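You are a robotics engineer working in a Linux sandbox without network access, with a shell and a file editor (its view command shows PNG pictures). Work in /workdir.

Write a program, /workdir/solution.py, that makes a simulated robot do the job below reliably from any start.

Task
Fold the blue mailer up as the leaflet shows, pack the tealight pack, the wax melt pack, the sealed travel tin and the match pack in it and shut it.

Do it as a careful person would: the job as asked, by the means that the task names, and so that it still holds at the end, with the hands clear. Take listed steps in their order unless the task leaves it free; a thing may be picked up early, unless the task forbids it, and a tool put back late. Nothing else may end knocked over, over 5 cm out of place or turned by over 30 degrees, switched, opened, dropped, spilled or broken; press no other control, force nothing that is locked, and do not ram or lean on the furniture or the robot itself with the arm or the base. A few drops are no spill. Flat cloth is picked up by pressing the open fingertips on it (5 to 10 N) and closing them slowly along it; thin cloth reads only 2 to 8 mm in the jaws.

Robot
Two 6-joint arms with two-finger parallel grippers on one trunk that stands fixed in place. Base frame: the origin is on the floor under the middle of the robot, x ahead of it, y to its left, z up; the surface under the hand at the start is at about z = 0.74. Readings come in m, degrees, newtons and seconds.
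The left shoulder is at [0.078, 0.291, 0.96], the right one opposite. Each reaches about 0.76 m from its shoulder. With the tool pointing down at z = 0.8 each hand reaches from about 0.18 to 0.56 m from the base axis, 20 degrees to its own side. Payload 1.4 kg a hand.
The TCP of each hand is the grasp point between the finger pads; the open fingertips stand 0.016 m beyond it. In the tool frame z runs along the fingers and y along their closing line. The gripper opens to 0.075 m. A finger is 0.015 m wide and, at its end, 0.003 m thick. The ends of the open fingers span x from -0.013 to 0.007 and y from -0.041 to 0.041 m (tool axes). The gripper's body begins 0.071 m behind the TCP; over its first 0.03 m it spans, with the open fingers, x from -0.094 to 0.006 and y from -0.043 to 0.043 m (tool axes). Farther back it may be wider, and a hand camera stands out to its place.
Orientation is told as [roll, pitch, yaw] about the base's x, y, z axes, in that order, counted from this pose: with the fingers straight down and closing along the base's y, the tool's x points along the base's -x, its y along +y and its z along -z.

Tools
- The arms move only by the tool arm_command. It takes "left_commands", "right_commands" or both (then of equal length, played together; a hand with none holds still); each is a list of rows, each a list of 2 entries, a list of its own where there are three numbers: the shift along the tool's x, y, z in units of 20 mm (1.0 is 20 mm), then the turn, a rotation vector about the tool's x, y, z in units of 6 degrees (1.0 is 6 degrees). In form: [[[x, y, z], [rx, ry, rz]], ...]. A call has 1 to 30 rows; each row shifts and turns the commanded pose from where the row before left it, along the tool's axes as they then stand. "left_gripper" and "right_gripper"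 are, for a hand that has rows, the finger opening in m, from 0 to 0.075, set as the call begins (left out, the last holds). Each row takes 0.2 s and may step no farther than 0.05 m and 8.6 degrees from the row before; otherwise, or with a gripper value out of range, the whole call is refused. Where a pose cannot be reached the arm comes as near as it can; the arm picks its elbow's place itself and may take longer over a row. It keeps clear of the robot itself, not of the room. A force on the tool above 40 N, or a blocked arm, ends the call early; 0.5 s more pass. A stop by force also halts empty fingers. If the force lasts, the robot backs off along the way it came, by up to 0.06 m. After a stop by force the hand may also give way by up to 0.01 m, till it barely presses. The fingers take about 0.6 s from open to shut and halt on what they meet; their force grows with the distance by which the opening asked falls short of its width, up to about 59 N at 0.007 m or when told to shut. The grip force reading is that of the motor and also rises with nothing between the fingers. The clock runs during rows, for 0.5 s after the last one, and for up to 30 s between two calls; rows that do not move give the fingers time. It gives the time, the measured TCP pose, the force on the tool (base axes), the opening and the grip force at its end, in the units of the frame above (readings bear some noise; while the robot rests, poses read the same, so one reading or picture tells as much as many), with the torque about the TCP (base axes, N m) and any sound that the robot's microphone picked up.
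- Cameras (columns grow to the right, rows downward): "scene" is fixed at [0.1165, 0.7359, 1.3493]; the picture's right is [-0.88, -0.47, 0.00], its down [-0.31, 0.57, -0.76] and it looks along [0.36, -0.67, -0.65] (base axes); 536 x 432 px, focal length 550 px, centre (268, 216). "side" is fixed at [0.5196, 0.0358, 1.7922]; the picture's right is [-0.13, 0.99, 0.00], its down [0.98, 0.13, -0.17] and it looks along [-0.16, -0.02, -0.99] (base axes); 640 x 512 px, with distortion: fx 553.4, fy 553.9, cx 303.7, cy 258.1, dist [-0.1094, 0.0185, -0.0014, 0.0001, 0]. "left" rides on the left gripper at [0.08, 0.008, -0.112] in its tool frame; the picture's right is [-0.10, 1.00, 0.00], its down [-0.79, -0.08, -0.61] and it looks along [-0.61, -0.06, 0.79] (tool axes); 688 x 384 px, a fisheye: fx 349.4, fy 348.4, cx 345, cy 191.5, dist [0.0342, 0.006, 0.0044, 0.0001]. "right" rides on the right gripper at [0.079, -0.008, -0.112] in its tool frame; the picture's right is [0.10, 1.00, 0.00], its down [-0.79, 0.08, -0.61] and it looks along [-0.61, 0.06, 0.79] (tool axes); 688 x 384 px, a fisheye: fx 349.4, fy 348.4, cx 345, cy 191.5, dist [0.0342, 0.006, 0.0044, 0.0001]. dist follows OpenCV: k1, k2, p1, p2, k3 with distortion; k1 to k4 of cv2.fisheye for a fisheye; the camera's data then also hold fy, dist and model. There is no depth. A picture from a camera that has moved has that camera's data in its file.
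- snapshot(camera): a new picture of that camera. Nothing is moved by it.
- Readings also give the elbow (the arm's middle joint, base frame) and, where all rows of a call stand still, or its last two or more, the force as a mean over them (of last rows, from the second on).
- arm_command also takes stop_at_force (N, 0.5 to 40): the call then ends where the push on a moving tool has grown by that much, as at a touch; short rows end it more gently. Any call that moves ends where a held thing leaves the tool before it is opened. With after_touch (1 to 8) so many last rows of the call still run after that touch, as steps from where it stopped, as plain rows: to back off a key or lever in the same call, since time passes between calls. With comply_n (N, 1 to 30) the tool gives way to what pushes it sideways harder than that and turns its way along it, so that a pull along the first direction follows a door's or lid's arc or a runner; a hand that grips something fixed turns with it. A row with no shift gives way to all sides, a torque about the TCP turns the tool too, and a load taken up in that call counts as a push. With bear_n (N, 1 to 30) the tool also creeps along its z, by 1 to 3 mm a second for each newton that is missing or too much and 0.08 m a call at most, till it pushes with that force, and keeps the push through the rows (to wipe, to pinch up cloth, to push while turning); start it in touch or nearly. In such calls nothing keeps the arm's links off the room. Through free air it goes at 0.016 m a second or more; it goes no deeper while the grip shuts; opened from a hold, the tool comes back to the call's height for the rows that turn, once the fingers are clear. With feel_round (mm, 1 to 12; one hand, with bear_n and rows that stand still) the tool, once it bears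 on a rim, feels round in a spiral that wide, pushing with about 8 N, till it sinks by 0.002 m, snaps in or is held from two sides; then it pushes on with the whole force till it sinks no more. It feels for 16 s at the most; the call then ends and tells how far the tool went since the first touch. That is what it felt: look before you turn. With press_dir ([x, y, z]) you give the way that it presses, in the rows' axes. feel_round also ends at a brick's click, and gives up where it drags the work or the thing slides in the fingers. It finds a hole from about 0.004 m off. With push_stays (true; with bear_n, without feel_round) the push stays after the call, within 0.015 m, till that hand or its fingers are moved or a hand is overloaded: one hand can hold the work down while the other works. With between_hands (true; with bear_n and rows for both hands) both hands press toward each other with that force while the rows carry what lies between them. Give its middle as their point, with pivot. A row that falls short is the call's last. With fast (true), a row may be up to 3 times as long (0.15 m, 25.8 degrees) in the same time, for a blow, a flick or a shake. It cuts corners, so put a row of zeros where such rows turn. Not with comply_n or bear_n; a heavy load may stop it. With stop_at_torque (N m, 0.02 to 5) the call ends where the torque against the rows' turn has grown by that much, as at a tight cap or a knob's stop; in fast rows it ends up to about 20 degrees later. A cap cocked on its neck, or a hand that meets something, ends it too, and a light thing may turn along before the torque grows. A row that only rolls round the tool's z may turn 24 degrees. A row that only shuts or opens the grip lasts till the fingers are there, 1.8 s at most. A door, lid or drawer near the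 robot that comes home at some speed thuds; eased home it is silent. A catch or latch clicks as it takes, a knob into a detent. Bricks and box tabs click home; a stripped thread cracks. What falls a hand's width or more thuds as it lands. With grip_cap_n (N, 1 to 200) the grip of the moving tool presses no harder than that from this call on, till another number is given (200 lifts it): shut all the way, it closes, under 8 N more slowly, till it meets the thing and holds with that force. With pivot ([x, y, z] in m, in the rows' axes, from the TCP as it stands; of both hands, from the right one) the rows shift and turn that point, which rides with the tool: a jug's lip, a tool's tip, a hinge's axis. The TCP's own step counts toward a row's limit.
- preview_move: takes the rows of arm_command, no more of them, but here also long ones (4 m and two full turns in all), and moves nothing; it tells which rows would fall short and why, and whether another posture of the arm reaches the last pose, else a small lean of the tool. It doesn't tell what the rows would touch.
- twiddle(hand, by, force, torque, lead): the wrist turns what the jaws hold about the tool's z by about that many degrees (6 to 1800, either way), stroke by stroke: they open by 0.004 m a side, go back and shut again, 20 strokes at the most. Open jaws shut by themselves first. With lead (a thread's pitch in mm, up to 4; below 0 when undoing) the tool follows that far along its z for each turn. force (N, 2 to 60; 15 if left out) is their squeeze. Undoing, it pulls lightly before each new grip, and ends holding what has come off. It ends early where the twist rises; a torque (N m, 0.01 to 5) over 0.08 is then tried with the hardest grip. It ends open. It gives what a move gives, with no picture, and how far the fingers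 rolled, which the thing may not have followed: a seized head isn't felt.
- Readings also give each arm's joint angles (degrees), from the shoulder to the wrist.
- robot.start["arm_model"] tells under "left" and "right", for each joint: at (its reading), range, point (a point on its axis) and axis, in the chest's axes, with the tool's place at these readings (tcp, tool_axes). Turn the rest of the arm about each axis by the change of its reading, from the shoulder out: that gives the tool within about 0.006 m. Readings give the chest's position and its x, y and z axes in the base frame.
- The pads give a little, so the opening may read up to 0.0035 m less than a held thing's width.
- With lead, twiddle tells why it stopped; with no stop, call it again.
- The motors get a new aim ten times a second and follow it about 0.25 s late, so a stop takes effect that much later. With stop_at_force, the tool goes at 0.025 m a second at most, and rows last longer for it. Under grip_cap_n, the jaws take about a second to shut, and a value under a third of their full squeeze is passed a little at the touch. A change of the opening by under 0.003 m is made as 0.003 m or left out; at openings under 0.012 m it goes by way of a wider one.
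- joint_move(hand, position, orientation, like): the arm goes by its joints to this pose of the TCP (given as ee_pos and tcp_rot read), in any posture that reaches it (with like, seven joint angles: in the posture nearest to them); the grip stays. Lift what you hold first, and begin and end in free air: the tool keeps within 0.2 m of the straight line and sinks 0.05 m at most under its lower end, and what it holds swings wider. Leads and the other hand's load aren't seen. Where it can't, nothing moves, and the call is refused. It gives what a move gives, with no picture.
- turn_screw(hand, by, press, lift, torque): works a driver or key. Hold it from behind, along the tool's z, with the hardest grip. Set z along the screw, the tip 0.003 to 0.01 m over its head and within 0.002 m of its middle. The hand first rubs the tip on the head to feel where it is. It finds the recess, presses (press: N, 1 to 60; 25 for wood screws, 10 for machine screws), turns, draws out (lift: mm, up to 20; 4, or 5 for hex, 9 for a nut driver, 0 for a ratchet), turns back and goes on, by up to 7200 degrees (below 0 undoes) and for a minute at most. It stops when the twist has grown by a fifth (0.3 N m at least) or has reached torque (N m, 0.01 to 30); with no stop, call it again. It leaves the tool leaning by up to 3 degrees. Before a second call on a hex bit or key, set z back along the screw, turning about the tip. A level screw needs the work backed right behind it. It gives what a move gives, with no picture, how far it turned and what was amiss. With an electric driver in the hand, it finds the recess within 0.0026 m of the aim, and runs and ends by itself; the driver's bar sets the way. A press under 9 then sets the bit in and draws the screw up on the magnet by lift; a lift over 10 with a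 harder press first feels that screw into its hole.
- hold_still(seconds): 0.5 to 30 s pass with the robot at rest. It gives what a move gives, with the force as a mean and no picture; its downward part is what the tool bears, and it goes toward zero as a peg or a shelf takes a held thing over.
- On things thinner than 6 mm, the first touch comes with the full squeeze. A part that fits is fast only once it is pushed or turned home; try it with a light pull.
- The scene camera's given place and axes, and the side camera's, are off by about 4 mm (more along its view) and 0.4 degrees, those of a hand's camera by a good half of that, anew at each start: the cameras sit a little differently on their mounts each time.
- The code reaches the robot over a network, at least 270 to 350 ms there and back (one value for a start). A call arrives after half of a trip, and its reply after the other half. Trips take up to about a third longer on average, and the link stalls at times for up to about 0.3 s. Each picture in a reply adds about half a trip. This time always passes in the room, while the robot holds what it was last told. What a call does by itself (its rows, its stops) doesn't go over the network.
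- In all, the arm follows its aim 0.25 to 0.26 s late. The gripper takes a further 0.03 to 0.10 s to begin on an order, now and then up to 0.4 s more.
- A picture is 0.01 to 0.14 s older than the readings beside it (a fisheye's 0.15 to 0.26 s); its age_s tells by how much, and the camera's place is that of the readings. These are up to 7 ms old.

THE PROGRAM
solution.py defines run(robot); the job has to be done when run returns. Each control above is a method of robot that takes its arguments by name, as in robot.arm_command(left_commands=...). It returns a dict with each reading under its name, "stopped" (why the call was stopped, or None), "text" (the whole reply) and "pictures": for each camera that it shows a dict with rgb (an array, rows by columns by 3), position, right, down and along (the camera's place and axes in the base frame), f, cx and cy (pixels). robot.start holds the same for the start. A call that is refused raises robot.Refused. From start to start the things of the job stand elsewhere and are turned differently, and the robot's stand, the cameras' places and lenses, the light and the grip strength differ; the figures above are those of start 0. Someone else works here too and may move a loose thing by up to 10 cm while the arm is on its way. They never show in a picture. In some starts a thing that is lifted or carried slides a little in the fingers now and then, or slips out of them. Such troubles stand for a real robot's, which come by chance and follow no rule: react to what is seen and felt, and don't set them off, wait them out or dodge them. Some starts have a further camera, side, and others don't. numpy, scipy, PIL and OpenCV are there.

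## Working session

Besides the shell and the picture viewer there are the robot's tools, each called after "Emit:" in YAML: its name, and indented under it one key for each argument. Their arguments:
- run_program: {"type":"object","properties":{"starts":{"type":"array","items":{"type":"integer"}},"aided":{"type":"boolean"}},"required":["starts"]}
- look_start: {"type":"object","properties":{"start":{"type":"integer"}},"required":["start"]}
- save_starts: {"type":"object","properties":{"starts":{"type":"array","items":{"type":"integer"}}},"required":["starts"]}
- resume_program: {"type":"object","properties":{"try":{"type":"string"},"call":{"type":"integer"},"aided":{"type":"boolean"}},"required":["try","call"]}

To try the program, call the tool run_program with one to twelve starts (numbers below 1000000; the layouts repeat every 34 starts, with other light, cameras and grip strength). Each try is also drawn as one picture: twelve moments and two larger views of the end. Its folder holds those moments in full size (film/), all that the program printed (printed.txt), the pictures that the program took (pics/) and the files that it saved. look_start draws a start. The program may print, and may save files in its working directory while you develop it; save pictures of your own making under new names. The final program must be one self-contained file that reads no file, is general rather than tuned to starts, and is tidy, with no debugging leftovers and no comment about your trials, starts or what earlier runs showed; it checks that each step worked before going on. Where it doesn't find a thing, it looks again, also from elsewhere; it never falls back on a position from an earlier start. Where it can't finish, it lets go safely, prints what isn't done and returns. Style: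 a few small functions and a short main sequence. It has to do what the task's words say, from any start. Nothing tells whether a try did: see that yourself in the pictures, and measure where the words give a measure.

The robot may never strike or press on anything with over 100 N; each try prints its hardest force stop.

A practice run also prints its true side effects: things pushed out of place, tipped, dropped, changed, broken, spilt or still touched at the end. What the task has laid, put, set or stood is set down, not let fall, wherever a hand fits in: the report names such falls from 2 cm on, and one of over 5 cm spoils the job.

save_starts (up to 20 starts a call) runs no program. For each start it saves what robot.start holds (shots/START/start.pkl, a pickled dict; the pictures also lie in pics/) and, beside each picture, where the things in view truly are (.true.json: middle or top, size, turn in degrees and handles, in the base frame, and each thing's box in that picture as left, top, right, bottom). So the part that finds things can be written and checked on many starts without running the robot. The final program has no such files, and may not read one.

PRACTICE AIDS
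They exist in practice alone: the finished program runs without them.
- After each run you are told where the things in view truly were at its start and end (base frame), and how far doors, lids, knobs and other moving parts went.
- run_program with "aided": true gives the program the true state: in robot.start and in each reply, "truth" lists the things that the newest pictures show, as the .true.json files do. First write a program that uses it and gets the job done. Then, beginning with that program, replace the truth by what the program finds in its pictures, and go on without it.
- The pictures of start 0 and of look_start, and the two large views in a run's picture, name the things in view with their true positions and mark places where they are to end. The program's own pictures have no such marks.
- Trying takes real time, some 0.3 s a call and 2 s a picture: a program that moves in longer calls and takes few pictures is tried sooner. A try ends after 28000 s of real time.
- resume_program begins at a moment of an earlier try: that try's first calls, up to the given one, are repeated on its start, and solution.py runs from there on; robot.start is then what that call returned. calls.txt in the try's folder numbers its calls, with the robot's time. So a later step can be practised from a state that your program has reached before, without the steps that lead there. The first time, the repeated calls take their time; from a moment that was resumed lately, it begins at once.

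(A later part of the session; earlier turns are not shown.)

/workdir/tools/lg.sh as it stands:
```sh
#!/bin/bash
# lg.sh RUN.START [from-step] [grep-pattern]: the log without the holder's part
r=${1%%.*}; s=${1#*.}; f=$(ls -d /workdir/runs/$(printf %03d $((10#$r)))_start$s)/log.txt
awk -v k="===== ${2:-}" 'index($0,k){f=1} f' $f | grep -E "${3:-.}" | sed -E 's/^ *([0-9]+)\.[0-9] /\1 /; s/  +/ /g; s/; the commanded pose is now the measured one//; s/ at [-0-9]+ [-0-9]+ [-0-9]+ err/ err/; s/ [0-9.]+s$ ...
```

```bash
cd /workdir; W=210 tools/lg.sh 69.17 fold_ears | cut -c1-210 | grep -v "felt\|^.*hover |" | head -75
```

```text
293 c164 ===== fold_ears
298 c165 fly | L -94 -281 173 e 0 -1 -2 F -0.2 -0.0 1.8 w0.0
299 c169 #62 LOOK hover n538 ag0.98 err -5 -1 -0
304 c170 pinch | R -29 -58 30 e 1 0 5 F 0.2 0.3 -1.0 w39.9
305 c171 pinch | R -29 -57 30 e 1 1 5 F 0.0 -0.0 -1.2 w2.1
310 c172 carry | R -73 81 30 e 3 -2 5 F -0.0 -0.4 -2.2 w2.1
312 c173 let_go | R -28 -55 30 e 2 3 5 F 0.3 -0.1 -2.2 w2.1
313 c174 let_go | R -28 -55 29 e 2 3 4 F 0.3 -0.1 -1.8 w40.1
315 c175 let_go | R -33 -59 81 e -3 -1 -4 F -0.4 -0.3 2.0 w40.1
315 c178 #65 LOOK face_robot n326 ag0.97 err -6 -3 -1 back=85(80)
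320 c179 stand_by | L 172 -39 109 e 2 1 -1 F 0.1 -0.2 0.3 w0.0
322 c183 #68 LOOK hover n363 ag0.97 err -6 -1 -1
326 c184 pinch | R -50 -58 28 e -0 0 3 F 0.5 -0.0 -1.7 w40.1
328 c185 pinch | R -51 -59 27 e -1 -1 2 F 0.8 0.3 -1.9 w2.1
330 c186 bear | R -51 -59 27 e -1 -1 2 F 1.0 0.3 -11.8 w2.1
333 c187 fetch_back_ear | L 112 108 17 e -2 1 4 F 0.2 0.0 -0.6 w0.0 | R -51 -59 27 e -1 -1 2 F 1.0 0.3 -11.9 w2.1
336 c188 sweep | L 132 54 12 e -3 -4 -5 F 1.6 -1.3 0.9 w0.0 | R -51 -59 27 e -1 -1 2 F 1.0 1.0 -13.1 w2.1
339 c189 sweep | L 111 19 17 e -0 -1 -1 F -0.6 -0.3 -0.0 w0.0 | R -50 -59 27 e -0 -1 2 F 1.5 0.6 -12.8 w2.1
341 c190 sweep | L 81 17 21 e -2 0 2 F -0.3 -0.1 0.2 w0.0 | R -51 -59 27 e -1 -1 2 F 1.4 0.3 -12.8 w2.1
343 c191 fetch_back_ear | L 183 39 59 e -2 -1 -3 F 2.0 -1.2 0.8 w0.0 | R -51 -59 27 e -1 -1 2 F 0.8 0.3 -11.7 w2.1
348 c192 fold_ear | L 133 45 18 e 1 -0 1 F -0.7 1.4 -2.1 w0.0 | R -51 -59 27 e -1 -1 2 F 0.9 0.3 -11.7 w2.1
351 c193 sweep | L 94 13 17 e -4 -3 -3 F 1.4 -2.1 3.0 w0.0 | R -50 -59 27 e -0 -1 2 F 1.5 0.4 -12.9 w2.1
353 c194 sweep | L 59 29 19 e 1 -0 1 F -0.4 0.8 -1.1 w0.0 | R -50 -60 27 e 0 -2 2 F 0.9 0.1 -11.9 w2.1
354 c195 sweep | L 57 32 21 e -1 2 3 F -0.5 0.7 -0.8 w0.0 | R -50 -60 27 e -0 -2 2 F 1.1 -0.1 -12.6 w2.1
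356 c196 fold_ear | L 45 59 28 e -3 12 10 F -0.4 1.0 -1.0 w0.0 | R -50 -60 27 e -0 -2 2 F 1.3 -0.9 -14.3 w2.1
359 c198 #69 PEEK paused err -6 1 0 front=90(90) back=85(70) bearL=147(172)
363 c199 fold_ear | L 163 26 67 e 0 1 -2 F 1.5 -2.5 3.1 w0.0 | R -50 -59 27 e -0 -1 2 F 0.8 0.3 -11.6 w2.1
363 c202 #72 LOOK fold_ear n463 ag0.98 err -6 -1 -0 bearL=102(100)
367 c203 fold_ear | L 122 -80 17 e -3 2 2 F -0.1 -0.0 -1.0 w0.0 | R -49 -60 28 e -1 -3 3 F 0.9 0.2 -11.9 w2.1
370 c204 sweep | L 126 -41 16 e -2 -2 2 F -0.2 1.1 -0.9 w0.0 | R -50 -59 28 e -2 -2 3 F 1.4 -0.1 -13.5 w2.1
373 c205 sweep | L 89 -18 16 e -4 -2 3 F -1.0 0.3 -1.2 w0.0 | R -49 -60 28 e -1 -2 3 F 1.7 0.5 -13.6 w2.1
375 c206 sweep | L 57 -30 14 e -2 -1 1 F -0.0 -0.2 -0.5 w0.0 | R -50 -59 28 e -1 -2 3 F 1.4 0.7 -13.1 w2.1
377 c207 fold_ear | L 51 -41 13 e -2 -4 -1 F -0.4 -1.3 0.3 w0.0 | R -51 -59 28 e -2 -1 3 F 1.8 1.6 -14.9 w2.1
380 c209 #73 PEEK paused err -6 -1 -0 fearL=148(167)
384 c210 fold_ear | L 161 -28 58 e -1 -3 -5 F 1.0 -0.3 2.8 w0.0 | R -50 -59 27 e -1 -2 2 F 1.0 0.4 -12.1 w2.1
384 c213 #76 LOOK fold_ear n413 ag0.98 err -6 -1 -0 fearL=82(97)
388 c214 let_go | R -50 -59 28 e -2 -2 3 F 0.7 0.3 -2.2 w2.1
390 c215 let_go | R -50 -59 27 e -1 -2 2 F 0.4 0.3 -1.7 w40.1
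392 c216 let_go | R -51 -60 92 e -2 -3 -3 F -0.9 -0.0 1.5 w40.1
393 c217 stand_by | R 173 -42 108 e 3 -2 -2 F 0.1 0.1 0.6 w40.1
395 c221 #79 LOOK hover n472 ag0.98 err -7 -3 -0 front=92(82) fearL=82(97)
399 c222 pinch | L -47 -55 29 e 3 3 4 F 0.5 0.3 -1.9 w39.9
401 c223 pinch | L -47 -56 29 e 3 2 4 F 0.5 0.4 -1.8 w2.1
403 c224 bear | L -47 -56 28 e 3 2 3 F 0.6 0.3 -11.3 w2.1
406 c225 fetch_back_ear | L -47 -56 28 e 3 2 3 F 0.6 0.3 -11.3 w2.1 | R 114 108 16 e 0 0 2 F -0.4 0.2 -0.7 w0.0
409 c226 sweep | L -47 -56 28 e 3 2 3 F 0.5 0.6 -12.3 w2.1 | R 131 52 13 e -3 -6 -4 F 1.3 -1.0 1.1 w0.0
412 c227 sweep | L -47 -57 28 e 3 1 3 F 0.8 0.2 -11.7 w2.1 | R 113 19 19 e 2 -1 -0 F -2.5 0.8 -1.5 w0.0
414 c228 sweep | L -47 -57 28 e 3 1 3 F 1.3 -0.2 -12.6 w2.1 | R 82 12 22 e -1 -4 3 F -3.9 2.4 -2.0 w0.0
416 c229 fetch_back_ear | L -48 -56 28 e 2 2 3 F 0.5 -0.1 -11.2 w2.1 | R 186 37 59 e 1 -3 -3 F 0.1 -0.3 0.0 w0.0
421 c230 fold_ear | L -48 -56 28 e 2 2 3 F 0.5 -0.1 -11.2 w2.1 | R 135 44 17 e 4 -1 0 F -1.6 2.7 -3.6 w0.0
424 c231 sweep | L -47 -57 28 e 3 1 3 F 1.1 0.1 -12.3 w2.1 | R 93 14 21 e -4 -3 2 F -0.4 0.6 -1.6 w0.0
426 c232 sweep | L -48 -57 28 e 2 1 3 F 0.7 -0.1 -11.4 w2.1 | R 58 32 22 e 1 2 4 F -0.4 1.0 -2.3 w0.0
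428 c233 fold_ear | L -48 -56 28 e 2 2 3 F 0.9 -1.2 -13.6 w2.1 | R 45 63 32 e -2 17 15 F -0.7 1.3 -2.5 w0.0
432 c235 #80 PEEK paused err -11 -4 -0 front=90(90) back=72(81) bearR=146(50)
435 c236 fold_ear | L -48 -56 28 e 2 2 3 F 0.4 -0.1 -11.0 w2.1 | R 164 24 68 e 2 -2 -0 F -0.5 1.1 -1.5 w0.0
435 c239 #83 LOOK fold_ear n367 ag0.98 err -6 -3 -0 fearL=82(97) bearR=66(48)
440 c240 fold_ear | L -47 -59 27 e 1 4 2 F 0.3 -0.1 -10.7 w2.1 | R 127 -85 16 e 1 -2 2 F -0.7 0.2 -2.3 w0.0
443 c241 sweep | L -47 -59 27 e 2 3 2 F 0.4 -0.8 -11.6 w2.1 | R 126 -45 17 e -2 -5 2 F -0.4 1.4 -1.2 w0.0
446 c242 sweep | L -47 -59 27 e 2 4 2 F 1.1 -0.3 -12.3 w2.1 | R 89 -19 19 e -4 -2 4 F -1.3 0.4 -1.5 w0.0
448 c243 sweep | L -47 -59 27 e 1 4 2 F 0.6 0.2 -11.7 w2.1 | R 58 -34 16 e -1 -4 2 F -0.3 -0.3 -1.0 w0.0
449 c244 fold_ear | L -47 -59 27 e 2 3 2 F 0.8 0.9 -12.8 w2.1 | R 55 -40 15 e 1 -2 0 F -0.8 -1.6 -0.7 w0.0
453 c246 #84 PEEK paused err -7 -3 -0 fearR=150(165)
456 c247 fold_ear | L -47 -59 28 e 2 3 3 F 0.0 -0.4 -10.3 w2.1 | R 162 -30 62 e 1 -3 -3 F 0.5 -0.1 1.5 w0.0
456 c250 #87 LOOK fold_ear n411 ag0.98 err -7 -2 -0 fearL=82(97) fearR=83(96) bearR=64(48)
456 c250 ===== fold_sides
461 c251 carry | L -47 -45 28 e 2 -0 3 F 0.1 0.1 -1.1 w2.1
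463 c252 bear | L -46 -63 27 e 2 -0 2 F 0.0 0.0 -10.5 w2.1
463 c255 #90 LOOK fold_sides n453 ag0.98 err -5 -1 0 fearL=81(97) fearR=81(96) bearR=63(48)
467 c256 right_back | L -47 -59 27 e 2 -1 2 F 0.2 0.1 -10.7 w2.1 | R 101 64 82 e 3 -2 -3 F 0.0 0.5 0.1 w74.8
471 c257 right_back | L -47 -59 27 e 2 -0 2 F 0.3 0.9 -12.2 w2.1 | R 101 19 82 e 3 0 -3 F 0.5 -1.7 0.4 w75.0
473 c258 right_back | L -47 -59 27 e 2 -1 2 F 0.1 0.1 -10.6 w2.1 | R 160 47 86 e -1 -0 0 F 0.3 -0.2 0.2 w74.8
473 c261 #93 LOOK right_back n391 ag0.98 err -5 -1 0 fearL=82(97) bearR=63(48)
479 c262 roll_side | L -48 -59 27 e 2 -1 2 F 0.2 0.1 -10.8 w2.1 | R 265 -14 52 e -0 1 2 F -0.3 -0.0 -0.6 w0.0
481 c263 heel | L -60 -60 53 e -2 -2 -3 F 0.1 -0.3 1.2 w2.1
483 c264 roll_side | R 188 -16 7 e 3 -1 -3 F -0.5 0.5 -0.1 w0.0
```

```bash
cd /workdir; W=230 tools/lg.sh 69.17 fold_sides | cut -c1-230 | head -40; python3 tools/ang.py 69 'fold_ear$' bearR fearR bearL fearL back lid | cut -c1-250
```

```text
456 c250 ===== fold_sides
461 c251 carry | L -47 -45 28 e 2 -0 3 F 0.1 0.1 -1.1 w2.1
463 c252 bear | L -46 -63 27 e 2 -0 2 F 0.0 0.0 -10.5 w2.1
463 c255 #90 LOOK fold_sides n453 ag0.98 err -5 -1 0 fearL=81(97) fearR=81(96) bearR=63(48)
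467 c256 right_back | L -47 -59 27 e 2 -1 2 F 0.2 0.1 -10.7 w2.1 | R 101 64 82 e 3 -2 -3 F 0.0 0.5 0.1 w74.8
471 c257 right_back | L -47 -59 27 e 2 -0 2 F 0.3 0.9 -12.2 w2.1 | R 101 19 82 e 3 0 -3 F 0.5 -1.7 0.4 w75.0
473 c258 right_back | L -47 -59 27 e 2 -1 2 F 0.1 0.1 -10.6 w2.1 | R 160 47 86 e -1 -0 0 F 0.3 -0.2 0.2 w74.8
473 c261 #93 LOOK right_back n391 ag0.98 err -5 -1 0 fearL=82(97) bearR=63(48)
479 c262 roll_side | L -48 -59 27 e 2 -1 2 F 0.2 0.1 -10.8 w2.1 | R 265 -14 52 e -0 1 2 F -0.3 -0.0 -0.6 w0.0
481 c263 heel | L -60 -60 53 e -2 -2 -3 F 0.1 -0.3 1.2 w2.1
483 c264 roll_side | R 188 -16 7 e 3 -1 -3 F -0.5 0.5 -0.1 w0.0
486 c265 bear | L -52 -58 27 e -2 -0 2 F 0.7 0.2 -17.4 w2.1
488 c266 roll_side | L -51 -57 27 e -1 1 2 F 1.7 0.2 -19.9 w2.1 | R 161 -15 71 e -4 -0 2 F -0.2 -0.1 1.4 w0.0
488 c269 #96 LOOK roll_side n95 ag0.86 err -7 -4 -1 fearL=82(97) outerR=42(40) topR=8(9) innerR=7(8) fearR=81(96) bearR=63(60)
495 c270 roll_side | L -48 -59 27 e -1 1 2 F 1.2 0.2 -17.3 w2.1 | R 81 -17 70 e 1 -2 4 F -2.7 1.9 -5.8 w45.8
498 c271 curl_side | L -48 -59 27 e -1 1 2 F 0.6 0.2 -17.2 w2.1 | R 70 -9 49 e -5 6 19 F -0.3 3.9 -12.0 w45.8
499 c272 latch_side | L -48 -59 27 e -1 1 2 F 0.6 0.1 -17.1 w2.1 | R 72 -10 48 e -7 5 24 F -1.7 5.4 -14.7 w38.4
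501 c273 latch_side | L -48 -59 27 e -1 1 2 F 0.6 0.1 -17.1 w2.1 | R 72 -10 48 e -8 5 34 F -3.1 8.7 -23.0 w38.2
501 c273 !! WITHDRAW the jaws do not get down over a side wall
501 c274 #97 PEEK failed err -7 -4 -1 front=89(90) back=88(66) lid=5(?) fearL=82(97) bearL=102(99) outerR=90(91) topR=68(11) innerR=100(107) fearR=81(104) bearR=63(92)
519 c281 fly | R 334 -133 175 e 2 -1 0 F -0.2 -0.0 -0.2 w55.9
519 c281 joint_move
524 c283 fly | L -327 -142 172 e 1 -1 -2 F -0.3 -0.3 2.2 w20.2
524 c283 joint_move
525 c288 #101 LOOK regain n745 ag0.96 err -6 -2 0 fearL=82(97) topR=65(23) innerR=100(62) fearR=81(96)
531 c289 stand_by | R 171 -42 110 e 1 -2 0 F -0.4 0.1 -0.2 w55.9
534 c290 hover | L -57 -57 86 e -7 1 1 F 0.9 0.1 -1.6 w40.1
534 c293 #104 LOOK hover n439 ag0.99 err -6 -1 -0 front=86(82) fearL=82(97) outerR=47(48) topR=64(23) innerR=100(62) fearR=81(96) bearR=64(68)
538 c294 pinch | L -52 -56 28 e -2 2 3 F 1.0 -0.0 -2.0 w40.1
540 c295 pinch | L -51 -57 28 e -1 1 3 F 0.4 0.0 -1.6 w2.1
542 c296 bear | L -51 -56 28 e -1 2 3 F 0.7 0.1 -11.5 w2.1
544 c297 carry | L -48 -53 28 e -1 1 3 F 0.6 0.2 -1.8 w2.1
546 c298 bear | L -51 -56 28 e -1 2 3 F 0.9 0.3 -11.6 w2.1
546 c301 #107 LOOK fold_sides n429 ag0.99 err -7 -1 -0 front=90(91) fearL=82(97) topR=44(23) innerR=44(62) fearR=82(96)
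550 c302 right_back | L -50 -58 28 e -1 1 3 F 0.9 0.3 -11.8 w2.1 | R 99 94 83 e 0 -1 -3 F 0.2 0.2 0.4 w74.8
554 c303 right_back | L -50 -58 28 e -1 1 3 F 0.9 1.1 -13.2 w2.1 | R 100 23 87 e 1 4 2 F -0.3 -1.9 -0.6 w75.0
557 c304 right_back | L -50 -58 28 e -1 1 3 F 0.9 0.3 -11.7 w2.1 | R 160 48 88 e -1 -0 2 F -0.0 0.2 -0.5 w74.8
557 c307 #110 LOOK right_back n419 ag0.98 err -6 -1 0 fearL=82(97) topR=43(23) innerR=44(62) bearR=64(80)
563 c308 raise_side | L -51 -58 28 e -1 2 3 F 1.1 0.4 -12.1 w2.1 | R 137 -13 57 e 0 2 4 F -0.9 0.1 -1.4 w61.7
565 c309 raise_side | L -51 -58 28 e -1 2 3 F 2.1 0.3 -14.0 w2.1 | R 70 -14 59 e 1 1 -1 F -2.0 0.3 0.0 w61.9
start1  [fold_ear -23(?) -11(-11) 101(98) 151(-11) 80(?) -9(?)] [fold_ear -23(?) -11(-11) 101(98) 79(97) 80(75) -9(?)] [fold_ear 104(100) 148(-11) 100(98) 78(97) 77(?) -9(?)] [fold_ear 104(100) 82(96) 100(98) 78(97) 77(?) -9(?)]
start15  [fold_ear 101(100) 151(-12) -16(?) -12(-12) 75(?) -1(?)] [fold_ear 101(100) 80(97) -16(?) -12(-12) 75(74) -1(?)] [fold_ear 101(100) 80(97) 102(100) 152(-12) 70(?) -1(?)] [fold_ear 101(100) 80(97) 102(100) 82(97) 70(?) -1(?)]
start17  [fold_ear -12(?) -4(-3) 102(100) 148(-3) 73(?) 6(?)] [fold_ear -12(?) -4(-3) 102(100) 82(97) 72(?) 6(?)] [fold_ear 66(48) 150(-3) 102(99) 82(97) 83(?) 6(?)] [fold_ear 64(48) 83(96) 102(99) 82(97) 83(?) 6(?)]
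start19  [fold_ear -15(?) -15(-14) 102(100) 155(-14) 76(?) 2(?)] [fold_ear -15(?) -15(-14) 102(100) 80(97) 76(?) 2(?)] [fold_ear 102(100) 146(-14) 101(100) 79(97) 68(?) 2(?)] [fold_ear 102(100) 79(97) 101(99) 79(97) 68(?) 2(?)]
start20  [fold_ear -10(?) -3(-2) 99(99) 154(-2) 75(?) 9(?)] [fold_ear -10(?) -3(-2) 99(99) 80(97) 75(?) 9(?)] [fold_ear 101(99) 148(-2) 99(98) 81(97) 74(?) 9(?)] [fold_ear 101(99) 83(96) 99(98) 81(97) 74(?) 9(?)]
start21  [fold_ear 101(100) 148(-16) -12(?) -15(-16) 70(?) -1(?)] [fold_ear 102(100) 79(96) -12(?) -15(-16) 70(69) -1(?)] [fold_ear 101(100) 78(96) 97(96) 155(-16) 73(?) -1(?)] [fold_ear 101(100) 78(96) 97(96) 80(97) 73(?) -1(?)]
start22  [fold_ear 101(100) 149(-12) -13(?) -11(-12) 71(?) 2(?)] [fold_ear 101(100) 82(97) -12(?) -11(-12) 71(70) 2(?)] [fold_ear 101(99) 81(97) 101(99) 150(-12) 75(?) 2(?)] [fold_ear 101(99) 81(97) 101(99) 80(96) 75(?) 2(?)]
start23  [fold_ear 98(100) 148(-10) -25(?) -10(-10) 78(?) -1(?)] [fold_ear 99(100) 79(97) -25(?) -10(-10) 78(?) -1(?)] [fold_ear 98(100) 78(97) 103(100) 149(-10) 72(?) -1(?)] [fold_ear 98(100) 78(97) 103(100) 82(97) 72(?) -1(?)]
start25  [fold_ear 101(100) 153(-8) -8(?) -7(-8) 74(?) 8(?)] [fold_ear 101(100) 81(97) -8(?) -7(-8) 74(?) 8(?)] [fold_ear 100(99) 81(97) 102(100) 147(-8) 74(?) 8(?)] [fold_ear 100(99) 80(97) 102(100) 83(96) 74(?) 8(?)]
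start27  [fold_ear -14(?) -11(-11) 98(97) 147(-11) 73(?) 4(?)] [fold_ear -14(?) -12(-11) 98(97) 78(96) 73(72) 4(?)] [fold_ear 100(99) 149(-11) 98(97) 78(96) 76(?) 5(?)] [fold_ear 100(99) 81(97) 98(97) 78(96) 76(?) 5(?)]
start28  [fold_ear -14(?) -15(-15) 145(99) -16(-15) 74(?) 1(?)] [fold_ear -14(?) -15(-15) 105(103) 152(-15) 68(?) 1(?)] [fold_ear -13(?) -15(-15) 105(103) 81(96) 68(67) 1(?)] [fold_ear 98(96) 151(-15) 105(102) 80(96) 74(?) 1(?)] [fold_ear 98(96) 89(9
start7  [fold_ear -13(?) -10(-9) 100(99) 147(-9) 74(?) 1(?)] [fold_ear -12(?) -10(-9) 99(99) 78(97) 74(?) 1(?)] [fold_ear 100(100) 154(-9) 99(99) 78(97) 73(?) 1(?)] [fold_ear 101(100) 81(96) 99(99) 78(97) 73(?) 1(?)]
```

```bash
cd /workdir; cat tools/ed.py; cat tools/dry.py; cat /tmp/d12.py; cat tools/mk.sh
```

```text
def sub(f,*pairs):
    f='/workdir/src/'+f+'.py' if '/' not in f else f; s=open(f).read()
    for a,b in zip(pairs[::2],pairs[1::2]):
        assert s.count(a)==1,(f,a,s.count(a)); s=s.replace(a,b)
    open(f,'w').write(s)
"""Dry run of the steps with ideal arms: prints clearances per move.  usage: from dry import *; job=make(x,y,yaw,**angles); step(job)"""
import sys; sys.path.insert(0,'/workdir/tools')
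from model import *
import inspect, fold, items, pack
from lid import *
SHOW=[]
def commanded(h,sp):
    T=sp[0]; K=KIN[h]; q,m=K.ik(T); tau=K.jac(q)[1].T@sum(np.r_[F,np.cross(P-T[:3,3],F)] for F,P in zip(sp[1::2],sp[2::2])); s=tau/SPRING
    return K.fk(q+(1+FLEX)*s/max(1,np.degrees(abs(s).max())/13))[0], np.degrees(abs(s).max())
def bodygap(P):
    v=np.vstack([v for n,v in P if n not in('upper','fore')]); a,b=v[:,0]-.16,v[:,2]-.875
    return round(1000*np.where((a>0)|(b>0),np.hypot(np.maximum(a,0),np.maximum(b,0)),np.maximum(a,b)).min())
def stand(x,y,a): return ('stand',apply(lying([x,y,np.radians(a)]),np.array([[h*.5+d,w,h*.866] for h in (0,.3) for w in (-.207,.207) for d in (0,.01)])))
STANDS=[stand(.591,.103,12),stand(.591,-.103,-12),stand(.6,-.055,-10),stand(.6,.055,10)]
class DryHand:
    def __init__(s,h,T): s.h=h; s.kin=KIN[h]; s.sp=(T,np.zeros(3),T[:3,3]); s.w=75; s.name=NAME[h]; s.item=0
    def true(s): return s.sp[0]
    def push(s): return s.sp[1]
    def opening(s): return max(s.w,s.item)
    reaches=Hand.reaches
class Dry:
    def __init__(s,x,y,yaw,**ang):
        s.belief=Belief(); s.belief.reset('place',[x,y,np.radians(yaw)],0.001); s.on=True; s.quiet=False; s.worst={}; s.n=0; s.draw=set(); s.views=((0,35),(90,5),(0,89)); s.clicks=0; s.fixed=[]; s.mishaps=0
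        for k,v in ang.items(): s.belief.reset(k,v,1)
        s.hands={h:DryHand(h,PARK[h]) for h in 'LR'}; s.hands['L'].rig=s.hands['R'].rig=s
    def mailer(s): return mailer_parts(s.belief.place(),s.belief.angles())
    def move(s,grip=None,**o):
        paths={h:o[h] if isinstance(o[h],list) else [o[h]] for h in 'LR' if h in o}
        paths={h:[a if isinstance(a,tuple) else (a,np.zeros(3),a[:3,3]) for a in p] for h,p in paths.items()}
        for h,w in (grip or {}).items(): s.hands[h].w=w
        s.n+=1; worst={}
        fr=[f for f in inspect.stack()[1:] if f.function not in('work','help','hold','let_go','sweep','pinch','bear','heel','go')][0]
        if fr.function=='latch_side': s.clicks+=0.6
        def note(k,v,tag=''):
            if k not in worst or v<worst[k][0]: worst[k]=(v,tag)
        for i in range(max([len(p) for p in paths.values()]+[0])):
            A={h:s.hands[h].sp for h in 'LR'}; B={h:paths[h][min(i,len(paths[h])-1)] if h in paths else A[h] for h in 'LR'}
            g=[apart(A[h][0],B[h][0]) for h in 'LR']; k=int(max(1,*[np.ceil(max(d/0.03,a/20)) for d,a in g]))
            for j in range(k):
                t=(j+1)/k
                for h in 'LR': s.hands[h].sp=(blend(A[h][0],B[h][0],t),A[h][1]*(1-t)+B[h][1]*t,A[h][2]*(1-t)+B[h][2]*t,*B[h][3:])
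                if not s.on: continue
                G=s.mailer(); P={};C={}
                for h in 'LR':
                    H=s.hands[h]; w=H.opening()/1000; P[h],q,m=arm_parts(h,H.sp[0],w); C[h]=P[h]
                    if np.abs(H.sp[1]).max()>0:
                        c,sprung=commanded(h,H.sp); C[h],q,m2=arm_parts(h,c,w); m=min(m,m2); note(h+' spring',-round(sprung))
                    if h in paths:
                        note(h+' ik',round(m),'@%d'%i); note(h+' body',bodygap(C[h])); note(h+' low',*lowest(P[h]))
                        for d,a,b in clearance(P[h],STANDS,0.03)[:1]: note(h+' stand',d,a+'@%d'%i)
                    for d,a,b in ([] if s.quiet else clearance(P[h],G,0.012)):
                        if h in paths: note(h+' '+b+(':f' if a[:2] in('f+','f-') else ':'+a),d,'@%d'%i)
                for nm,Q in (('LR',P),('cmdLR',C)):
                    for d,a,b in clearance(Q["L"],Q["R"],0.05)[:1]: note(nm,d,a+'/'+b+'@%d'%i)
        lim={'ik':15,'body':30,'low':28,'spring':-9}
        o=' '.join('%s=%s%s'%(k,v,t and '('+t+')') for k,(v,t) in sorted(worst.items()) if v<lim.get(k[2:],99))
        if s.quiet:
            for k,(v,t) in worst.items():
                k=k.split()[-1]
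                if k in('ik','body','cmdLR','stand') and v<s.worst.get((fr.function,k),(99,))[0]: s.worst[fr.function,k]=(v,fr.lineno)
        elif s.on: print('%2d %s:%d'%(s.n,fr.function,fr.lineno),o)
        if s.n in s.draw: s.show()
        if -s.n in s.draw: s.show(True)
    def report(s,lim=dict(ik=8,body=12,cmdLR=22,stand=12)):
        return ' '.join('%s:%d.%s=%d'%(f,l,k,v) for (f,k),(v,l) in s.worst.items() if v<lim[k])
    def send(s,paths,grip=None,**o):
        for h,w in (grip or {}).items(): s.hands[h].w=w
    def view(s,c): return None
    def pause(s,t): pass
    def show(s,cmd=False):
        G=[(s.mailer(),(230,150,70))]+[(arm_parts(h,commanded(h,s.hands[h].sp)[0] if cmd else s.hands[h].sp[0],s.hands[h].opening()/1000)[0],c) for h,c in (('L',(90,200,90)),('R',(90,90,230)))]
        SHOW.extend(render(G,v,s.belief.place()[:3,3]+[0,0,0.1],1100) for v in s.views)
def _look(job,*a,**k):
    if job.angle('lid')==7: job.expect(lid=9)
Job.look=_look
items.note_items=lambda job,views,names,*a:list(names)
def _holds(job,name): job.rig.hands[SIDE[name]].item=ITEMS[name][1]; return True
def _in(job,name): job.rig.hands[SIDE[name]].item=0; return True
items.holds=pack.holds=_holds; pack.in_mailer=_in
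def make(x,y,yaw,far=0.7,**ang):
    job=Job(Dry(x,y,yaw,**ang)); job.items=dict(zip(ITEMS,map(np.array,([.43,.31,0],[.53,.31,1.57],[.43,-.31,0],[.33,-.3,0.5]))))
    job.room=Room(np.array([x,y,np.radians(yaw)]),job.items); job.room.far=far; return job
def out(cols=3,sc=0.8):
    if SHOW: mont(SHOW,cols,'/workdir/view/a.png',sc)
import sys; sys.path.insert(0,'/workdir/tools')
from dry import *
import lid
F=dict(back=90,front=90,outerL=90,outerR=90,topL=80,topR=80,innerL=99,innerR=99,fearL=90,fearR=90,bearL=90,bearR=90)
lid.check_pinch=lambda *a:None
DryHand.opening=lambda s: max(s.w,5)
for p in ((0.392,0,-90),(.404,.012,-93),(.38,.012,-93),(.404,-.012,-87),(.38,-.012,-87)):
    job=make(*p,**F); job.latched={'L','R'}; job.lag=lambda s:0; job.rig.quiet=True
    fold_flaps(job); print(p,job.rig.report(dict(ik=14,body=15,cmdLR=30,stand=20)))
job=make(0.392,0,-90,wingR=92,**F); job.latched={'L','R'}; job.rig.on=False; job.sides('R'); clamp_lid(job); job.work([job.spot((190,20,110),aim(90,70,0))]); job.rig.on=True; take_tuck(job)
for l,t in ((-13,52),(-26,104),(0,58)):
    job.expect(lid=l,tuck=t); job.rig.on=False; job.rig.move(R=[at_tuck(job,l,t)],L=[at_lid(job,l,press=5)]); job.rig.on=True; job.rig.move(R=[at_tuck(job,l,t)],L=[at_lid(job,l,press=5)])
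    if t==104: job.rig.show()
out()
#!/bin/bash
# usage: mk.sh [dev ['python lines']]  -> concatenates the sources into solution.py
cd /workdir; : > solution.py
for f in base blank see rig fold items turn walls sides pack lid main $1; do [ -f src/$f.py ] && { grep -v '^from [a-z0-9_]* import \*' src/$f.py >> solution.py; echo >> solution.py; }; done
[ -n "$2" ] && echo "$2" >> solution.py
python3 - <<'P'
import re
s=re.sub(r'\n{4,}','\n\n\n',open('solution.py').read()).rstrip()+'\n'
open('solution.py','w').write(s); compile(s,'solution.py','exec')
P
```

```bash
cd /workdir; cat src/items.py src/turn.py
```

```text
from fold import *

SIDE = {'tealight pack': 'L', 'wax melt pack': 'L', TIN: 'R', 'match pack': 'R'}
LOOKOUTS = (0.29, 0.28, 2), (0.45, 0.27, -5), (0.33, 0.42, 4), (0.26, 0.16, 14), (0.5, 0.4, -14), (0.42, 0.1, -10)
SOFT_GRIP = 12


def note_items(job, views, names, limit=0.04):
    """Notes where those of the items lie that show clearly. Gives their names."""
    pics, seen = [view(job.belief.x) for _, view in views], []
    for name in names:
        fits = [fit for pic in pics for fit in find_item(pic, name, job.items.get(name))]
        if fits and min(fit[0] for fit in fits) < limit:
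            job.items[name] = min(fits, key=lambda fit: fit[0])[1]
            seen.append(name)
    return seen


def seek_items(job, names):
    """Looks for the items from one lookout after another."""
    missing = list(names)
    for x, y, pitch in LOOKOUTS:
        if not missing:
            return
        sides = sorted({SIDE[name] for name in missing})
        goals = {s: pose([x, -SIGN[s] * y, 0.93], turn(Y, pitch) @ DOWN) for s in sides}
        if job.clearances(goals.values()).min() < 0.025:
            continue
        job.fly(goals, 75)
        for side in sides:
            seen = note_items(job, [job.rig.view(NAME[side])], [name for name in missing if SIDE[name] == side])
            missing = [name for name in missing if name not in seen]
    seen = missing and note_items(job, [job.rig.view(camera) for camera in (*job.rig.fixed, 'left', 'right')], missing, 0.07)
    if len(seen) < len(missing):
        raise Failed('the %s is nowhere to be seen' % next(name for name in missing if name not in seen))


def grasp_of(job, name, place, upright=False, margin=0.005):
    """The plainest pose, with the width between the jaws, in which a hand can close round an item; or None."""
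    side, (length, width, _) = SIDE[name], ITEMS[name]
    skews = (0, 30, -30, 60, -60, 90) if name == TIN else (0,) if upright else (0, 15, -15, 28, -28) + (90, 75, 105) * (length < 60)
    leans = [(0, 0)] if upright else [(a, b) for a in (0, -12, 12, -24, 24, -36, -45) for b in (0, -9, 9)]
    options = [(skew, *lean) for skew in skews for lean in leans]
    options.sort(key=lambda o: abs(o[1]) + 3 * abs(o[2]) + (name != TIN) * 1.5 * min(abs(o[0]), 10 + abs(o[0] - 90)))
    for skew, lean, tilt in options:
        spin = (SIGN[side] * np.degrees(place[2] * (name != TIN)) + 30 * (name == TIN) + skew + 60) % 180 - 60
        R = turn(Z, SIGN[side] * spin) @ turn(Y, lean) @ turn(X, tilt) @ DOWN
        T = pose(np.array([*place[:2], TABLE + 0.011 + 0.0004 * abs(tilt)]) - 0.008 * R[:, 2], R)
        way = T, T @ pose(-0.07 * Z)
        if job.room.admits(T) and all(map(job.rig.hands[side].reaches, way)) and job.clearances(way).min() > margin:
            return T, length if skew > 60 else width / np.cos(np.radians(skew * (name != TIN)))


def come_over(job, name, upright):
    """Brings a hand over an item till its camera shows it lying under the jaws. Gives the grasp."""
    side = SIDE[name]
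    for limit in (0.05, 0.05, 0.06, 0.08, 0.1, 0.12):
        before = job.items[name]
        grasp = grasp_of(job, name, before, upright)
        if grasp is None:
            return None
        job.fly({side: grasp[0] @ pose(-0.07 * Z)}, 75)
        if not note_items(job, [job.rig.view(NAME[side])], [name], limit):
            seek_items(job, [name])
        elif np.linalg.norm(job.items[name][:2] - before[:2]) < 0.02:
            return grasp_of(job, name, job.items[name], upright)
    raise Failed('the %s does not come into view under the hand' % name)


def pick(job, name, upright=False):
    """Takes an item with a light grip. Gives its pose in the hand, or None if there is no way to grasp it."""
    side = SIDE[name]
    for _ in range(4):
        grasp = come_over(job, name, upright)
        if grasp is None:
            return None
        T, width = grasp
        job.rig.move(**{side: [T @ pose(-0.03 * Z), T]}, grip={side: min(75, width + 26)}, step=0.015, wait=1)
        if apart(job.rig.hands[side].true(), T)[0] < 0.012:
            job.rig.move(**{side: T}, grip={side: 0}, grip_cap_n=SOFT_GRIP, wait=7)
            held = np.linalg.inv(job.rig.hands[side].true()) @ lying(job.items[name])
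            held[1, 3] = -0.0105 * held[1, 2]
            if holds(job, name):
                job.carried = name, T
                return held
            job.rig.move(**{side: T}, grip={side: 75}, grip_cap_n=200, wait=2)
        job.rig.move(**{side: T @ pose(-0.07 * Z)})
    raise Failed('the %s does not come into the jaws' % name)


def holds(job, name):
    return ITEMS[name][1] - 6 < job.rig.hands[SIDE[name]].opening() < 62


def set_down(job, name, T):
    """Lowers the held item till it stands. Tells whether it has got down as far as T."""
    job.rig.move(**{SIDE[name]: [raised(T, 8), (T, -2.5 * Z, T[:3, 3])]}, step=0.008, wait=1)
    return job.rig.hands[SIDE[name]].true()[2, 3] - T[2, 3] < 0.01


def ease_grip(job, name, T):
    side, job.carried = SIDE[name], None
    job.rig.move(**{side: T}, grip={side: min(75, max(job.rig.hands[side].opening(), ITEMS[name][1] - 2) + 9)}, grip_cap_n=200, wait=3)


def put_back(job):
    """After a mishap: sets an item that is still in the jaws down where it was taken from."""
    if job.carried and holds(job, job.carried[0]):
        name, T = job.carried
        side, now = SIDE[name], job.rig.hands[SIDE[name]].true()
        job.rig.move(**{side: raised(now, max(0, 1000 * (TABLE + 0.1 - now[2, 3])))}, step=0.012)
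        job.fly({side: raised(T, 40)})
        set_down(job, name, T)
        ease_grip(job, name, T)


def footprint(name, place):
    return apply(lying(place), item_points(name))[::2, :2]


def gap(points, others):
    return np.linalg.norm(points[:, None] - others[None], axis=2).min()


def free_spots(job, name, busy):
    """Places for an item, clear of the busy points and of the other items, the handiest first."""
    room, side = job.room, -SIGN[SIDE[name]]
    edge = room.left if side > 0 else room.right
    others = np.vstack([footprint(other, place) for other, place in job.items.items() if other != name])
    spots = [np.array([x, edge - side * inward, yaw]) for x in np.arange(max(0.27, room.near + 0.045), 0.6, 0.02)
             for inward in np.arange(0, 0.16, 0.02) for yaw in (0, 0.5, -0.5, 1.0, -1.0, 1.57)]
    for spot in sorted(spots, key=lambda p: np.hypot(p[0] - 0.43, p[1] - side * 0.33) + 0.02 * abs(p[2])):
        outline = footprint(name, spot)
        if gap(outline, others) > 0.035 and not in_the_way(outline, busy) and grasp_of(job, name, spot, True, 0.03):
            yield spot


def in_the_way(outline, busy):
    return (np.linalg.norm(outline[:, None] - busy[None, :, :2], axis=2) < busy[:, 2]).any()


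def put_aside(job, name, busy):
    """Moves an item to a free spot on its side of the table."""
    side, hand = SIDE[name], job.rig.hands[SIDE[name]]
    held = None if next(free_spots(job, name, busy), None) is None else pick(job, name)
    if held is None:
        return
    start = goal = hand.true()
    for _ in range(3):
        job.rig.move(**{side: raised(goal, 40)})
        goals = (lying(spot + [0, 0, half]) @ np.linalg.inv(held) for spot in free_spots(job, name, busy) for half in (0, np.pi))
        goal = next((T for T in goals if -60 < spin_of(side, T) < 120 and all(map(hand.reaches, (T, raised(T, 40), T @ pose(-0.07 * Z))))), start)
        job.fly({side: raised(goal, 40)})
        if not holds(job, name) or set_down(job, name, goal):
            break
        busy = np.vstack([busy, (*goal[:2, 3], 0.05)])
    if holds(job, name):
        job.items[name] = place_of(goal @ held)
        ease_grip(job, name, goal)
    job.rig.move(**{side: goal @ pose(-0.07 * Z)}, grip_cap_n=200)
    job.rig.send({}, grip={side: 75}, wait=2)
    if name not in note_items(job, [job.rig.view(NAME[side])], [other for other in ITEMS if SIDE[other] == side and other not in job.packed], 0.04):
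        seek_items(job, [name])


def spin_of(side, T):
    """How far a hand's camera is turned from the robot toward that hand's own side."""
    return SIGN[side] * np.degrees(np.arctan2(-T[0, 1], T[1, 1]))


def place_of(T):
    return np.array([T[0, 3], T[1, 3], np.arctan2(T[1, 0], T[0, 0])])


def clear_table(job, busy):
    """Puts aside the items that lie in the way; busy holds discs (x, y, radius)."""
    for _ in range(3):
        for name in sorted(ITEMS, key=lambda name: -abs(job.items[name][1])):
            if in_the_way(footprint(name, job.items[name]), busy):
                put_aside(job, name, busy)
                job.park(SIDE[name])
from items import *

SHOULDER = {'L': np.array([0.078, 0.291, TABLE]), 'R': np.array([0.078, -0.291, TABLE])}
POSTURES = (0, 0.06, 0.87, 0, 0, 0), (0.06, 0, 0.84, 30, -15, -20), (-0.03, 0.12, 0.83, 40, 0, 20), \
    (0.03, 0.02, 0.85, 10, -25, 60), (-0.04, 0, 0.86, 0, 5, 90), (0.05, 0.12, 0.82, 15, -10, 40)
NEARER, FACING = np.array([0.392, 0, -np.pi / 2]), np.array([0.42, 0, -np.pi / 2])
EAR_FRONT, EAR_BACK, TUCK_SIDE, NOTCH = ((150, -64), (1, -1)), ((150, 64), (1, 1)), ((84, 231), (4, 3)), ((0, -111), (0, -1))


class Room:
    """Where there is room to work, judged from how the things lie at the start."""

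    def __init__(self, place, items):
        rim, spots = apply(lying(place), RIM_POINT), np.array(list(items.values()))
        self.near, self.far = min(rim[:, 0].min(), spots[:, 0].min() - 0.02), rim[:, 0].max() + 0.008
        self.left, self.right = max(0.305, spots[:, 1].max()), min(-0.305, spots[:, 1].min())
        lid_left = np.cos(place[2]) > 0
        self.sideways = np.array([min(0.39, self.far - 0.219), -0.06 if lid_left else 0.06, np.radians(-8 if lid_left else -172)])

    def admits(self, T):
        """Whether a hand at T keeps off the slope of the leaflet's stand."""
        x, y, z = apply(T, HULL).T
        return ((x < self.far - 0.005 + 0.58 * (z - TABLE)) | (abs(y) > 0.33)).all()


def seek_mailer(job):
    for x, y in ((0.28, 0.33), (0.25, 0.15), (0.3, 0.45)):
        job.rig.move(**{s: pose([x, -SIGN[s] * y, 0.95], turn(Z, SIGN[s] * 100 * y) @ DOWN) for s in 'LR'}, grip=dict(L=75, R=75), **TRAVEL)
        views = [job.rig.view(camera) for camera in (*job.rig.fixed, 'left', 'right')]
        place = find_mailer([view(job.belief.x) for _, view in views], {})
        if place is not None:
            job.belief.reset('place', place, (0.015, 0.015, 0.06))
            job.belief.update(views[:-2])
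            return
    raise Failed('the mailer is nowhere to be seen')


def calibrate(job, side):
    """Learns an arm's errors from pictures of the flat blank."""
    hand, s = job.rig.hands[side], -SIGN[side]
    x, y, _ = job.belief.get('place')
    for dx, dy, z, lean, pitch, spin in POSTURES:
        T = pose([np.clip(x, 0.38, 0.45) + dx, np.clip(y, -0.07, 0.07) + s * dy, z], turn(X, -s * lean) @ turn(Y, pitch) @ turn(Z, -s * spin) @ DOWN)
        if hand.reaches(T):
            job.rig.move(**{side: T}, wait=1, **TRAVEL)
            pic = job.rig.robot.snapshot(camera=hand.name)['pictures'][hand.name]
            shift = None if hand.shift.any() else hand.tip_shift(pic)
            hand.shift = hand.shift if shift is None else shift
            job.belief.update([(hand.name, hand.view(pic))], (24, 12, 6, 3, 2))
    job.rig.move(**{side: PARK[side]}, **TRAVEL)


def survey(job):
    seek_mailer(job)
    for side in 'LR':
        calibrate(job, side)
    seek_items(job, ITEMS)
    job.room = Room(job.belief.get('place'), job.items)


def route(job, goal):
    """Places on the mailer's way to goal that keep it off the leaflet's stand."""
    start = job.belief.get('place')
    change = goal - start
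    change[2] = (change[2] + np.pi) % (2 * np.pi) - np.pi
    rim = carried(frames_of(np.eye(4), job.belief.angles())[RIM_PANEL], RIM_POINT)
    way = [start + s * change for s in np.linspace(0, 1, 2 + int(max(abs(change / (0.015, 0.015, 0.08)))))]
    return [start] + [place - X * max(0, apply(lying(place), rim[rim[:, 2] < 0.06])[:, 0].max() - job.room.far) for place in way[1:]]


def work_space(job, turning=False):
    """Discs (x, y, radius) that the mailer and the fingers will sweep."""
    room = job.room
    discs = [(*FACING[:2], 0.2)] + [(FACING[0] + dx, dy, 0.06) for dx in (-0.05, 0.03) for dy in (-0.21, 0.21)]
    if turning:
        way = route(job, room.sideways)
        discs += [(*p[:2], 0.008) for place in way[1:] for p in apply(lying(place), RIM_POINT[::2])]
        discs += [(*place[:2], 0.19) for place in way] + [(*apply(lying(room.sideways), (0, 0.27, 0))[:2], 0.06)]
        swing = np.linspace(room.sideways, NEARER, 10)
        discs += [(*apply(lying(place), (x, y, 0))[:2], 0.04) for place in swing for x in (-0.195, 0.195) for y in (-0.04, 0.04)]
    return np.array(discs)


def finger_at(side, P):
    """A hand with its closed fingertips at P, leant as the reach asks."""
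    out = (P - SHOULDER[side]) * (1, 1, 0)
    R = turn(np.cross(Z, out), -np.interp(np.linalg.norm(out), (0.4, 0.62), (0, 40))) @ turn(Z, SIGN[side] * 80) @ DOWN
    return pose(P - R @ TIP, R)


def nook_pairs(place):
    """Pairs of opposite inside corners of the blank, as (point, way out) for the left and the right hand."""
    for first, second in ((EAR_FRONT, EAR_BACK), (EAR_FRONT, TUCK_SIDE), (NOTCH, TUCK_SIDE)):
        for s in (1, -1):
            pair = [(np.array([side * x, y, 0]) / 1000, unit([side * u, v, 0])) for side, ((x, y), (u, v)) in ((s, first), (-s, second))]
            yield dict(zip('RL', sorted(pair, key=lambda nook: apply(lying(place), nook[0])[1])))


def leads(job, nooks, way):
    """How many places of the way the fingertips can lead the blank through in these corners."""
    for k, place in enumerate(way):
        tips = {side: apply(lying(place), nooks[side][0]) for side in 'LR'}
        if tips['L'][1] < tips['R'][1] + 0.08 or not all(
                P[0] > job.room.near + 0.005 and job.rig.hands[side].reaches(finger_at(side, P), HULL) for side, P in tips.items()):
            return k
    return len(way)


def lead_blank(job, nooks, goal):
    """Sets a fingertip in each of two corners of the blank and leads it over the table toward goal."""
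    def tips(place, out=0.0, up=0.0):
        return {side: apply(lying(place), point + out * way_out + up * Z) for side, (point, way_out) in nooks.items()}

    def spots(place, out=0.0, up=0.0, squeeze=0.0, down=0.0, coming=None):
        at = tips(place, out, up)
        drag = {side: 0 if coming is None else 0.6 * down * unit(P - tips(coming)[side]) for side, P in at.items()}
        return {side: (finger_at(side, P), squeeze * unit(at[OTHER[side]] - P) - down * Z + drag[side], P) for side, P in at.items()}

    def go(stages, **options):
        job.rig.move(**{side: [stage[side] for stage in stages] for side in 'LR'}, **options)
    before = job.belief.get('place')
    go([spots(before, 0.014, 0.06)], grip=dict(L=0, R=0), **TRAVEL)
    job.look(0.006)
    way = route(job, goal)
    way = way[:leads(job, nooks, way)]
    if len(way) > 1:
        go([spots(way[0], 0.014, 0.02), spots(way[0], 0.014), spots(way[0], 0.012, 0, 0, 4), spots(way[0], 0, 0, 3.5, 4)], step=0.01)
        for k in range(0, len(way) - 1, 4):
            end = way[k:k + 5][-1]
            go([spots(place, 0, 0, 3, 3.5, coming) for coming, place in zip(way[k:], way[k + 1:k + 5])], step=0.01)
            if max(np.linalg.norm(apply(job.rig.hands[side].true(), TIP) - P) for side, P in tips(end).items()) > 0.03:
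                break
        go([spots(end, 0.003, 0, 0, 2), spots(end, 0.012, 0.006), spots(end, 0.014, 0.06)], step=0.015)
        job.belief.reset('place', end, (0.008, 0.008, 0.06))
        job.look()


def turn_blank(job):
    """Lays the flat blank with its lid to one side, where both hands can get at its walls."""
    goal = job.room.sideways
    for _ in range(9):
        way = route(job, goal)
        if (abs(way[-1] - way[0]) < (0.014, 0.02, 0.1)).all():
            return
        lead_blank(job, max(nook_pairs(way[0]), key=lambda nooks: leads(job, nooks, way)), goal)
    raise Failed('the blank does not turn')


def lay_out(job):
    clear_table(job, work_space(job, True))
    turn_blank(job)
```

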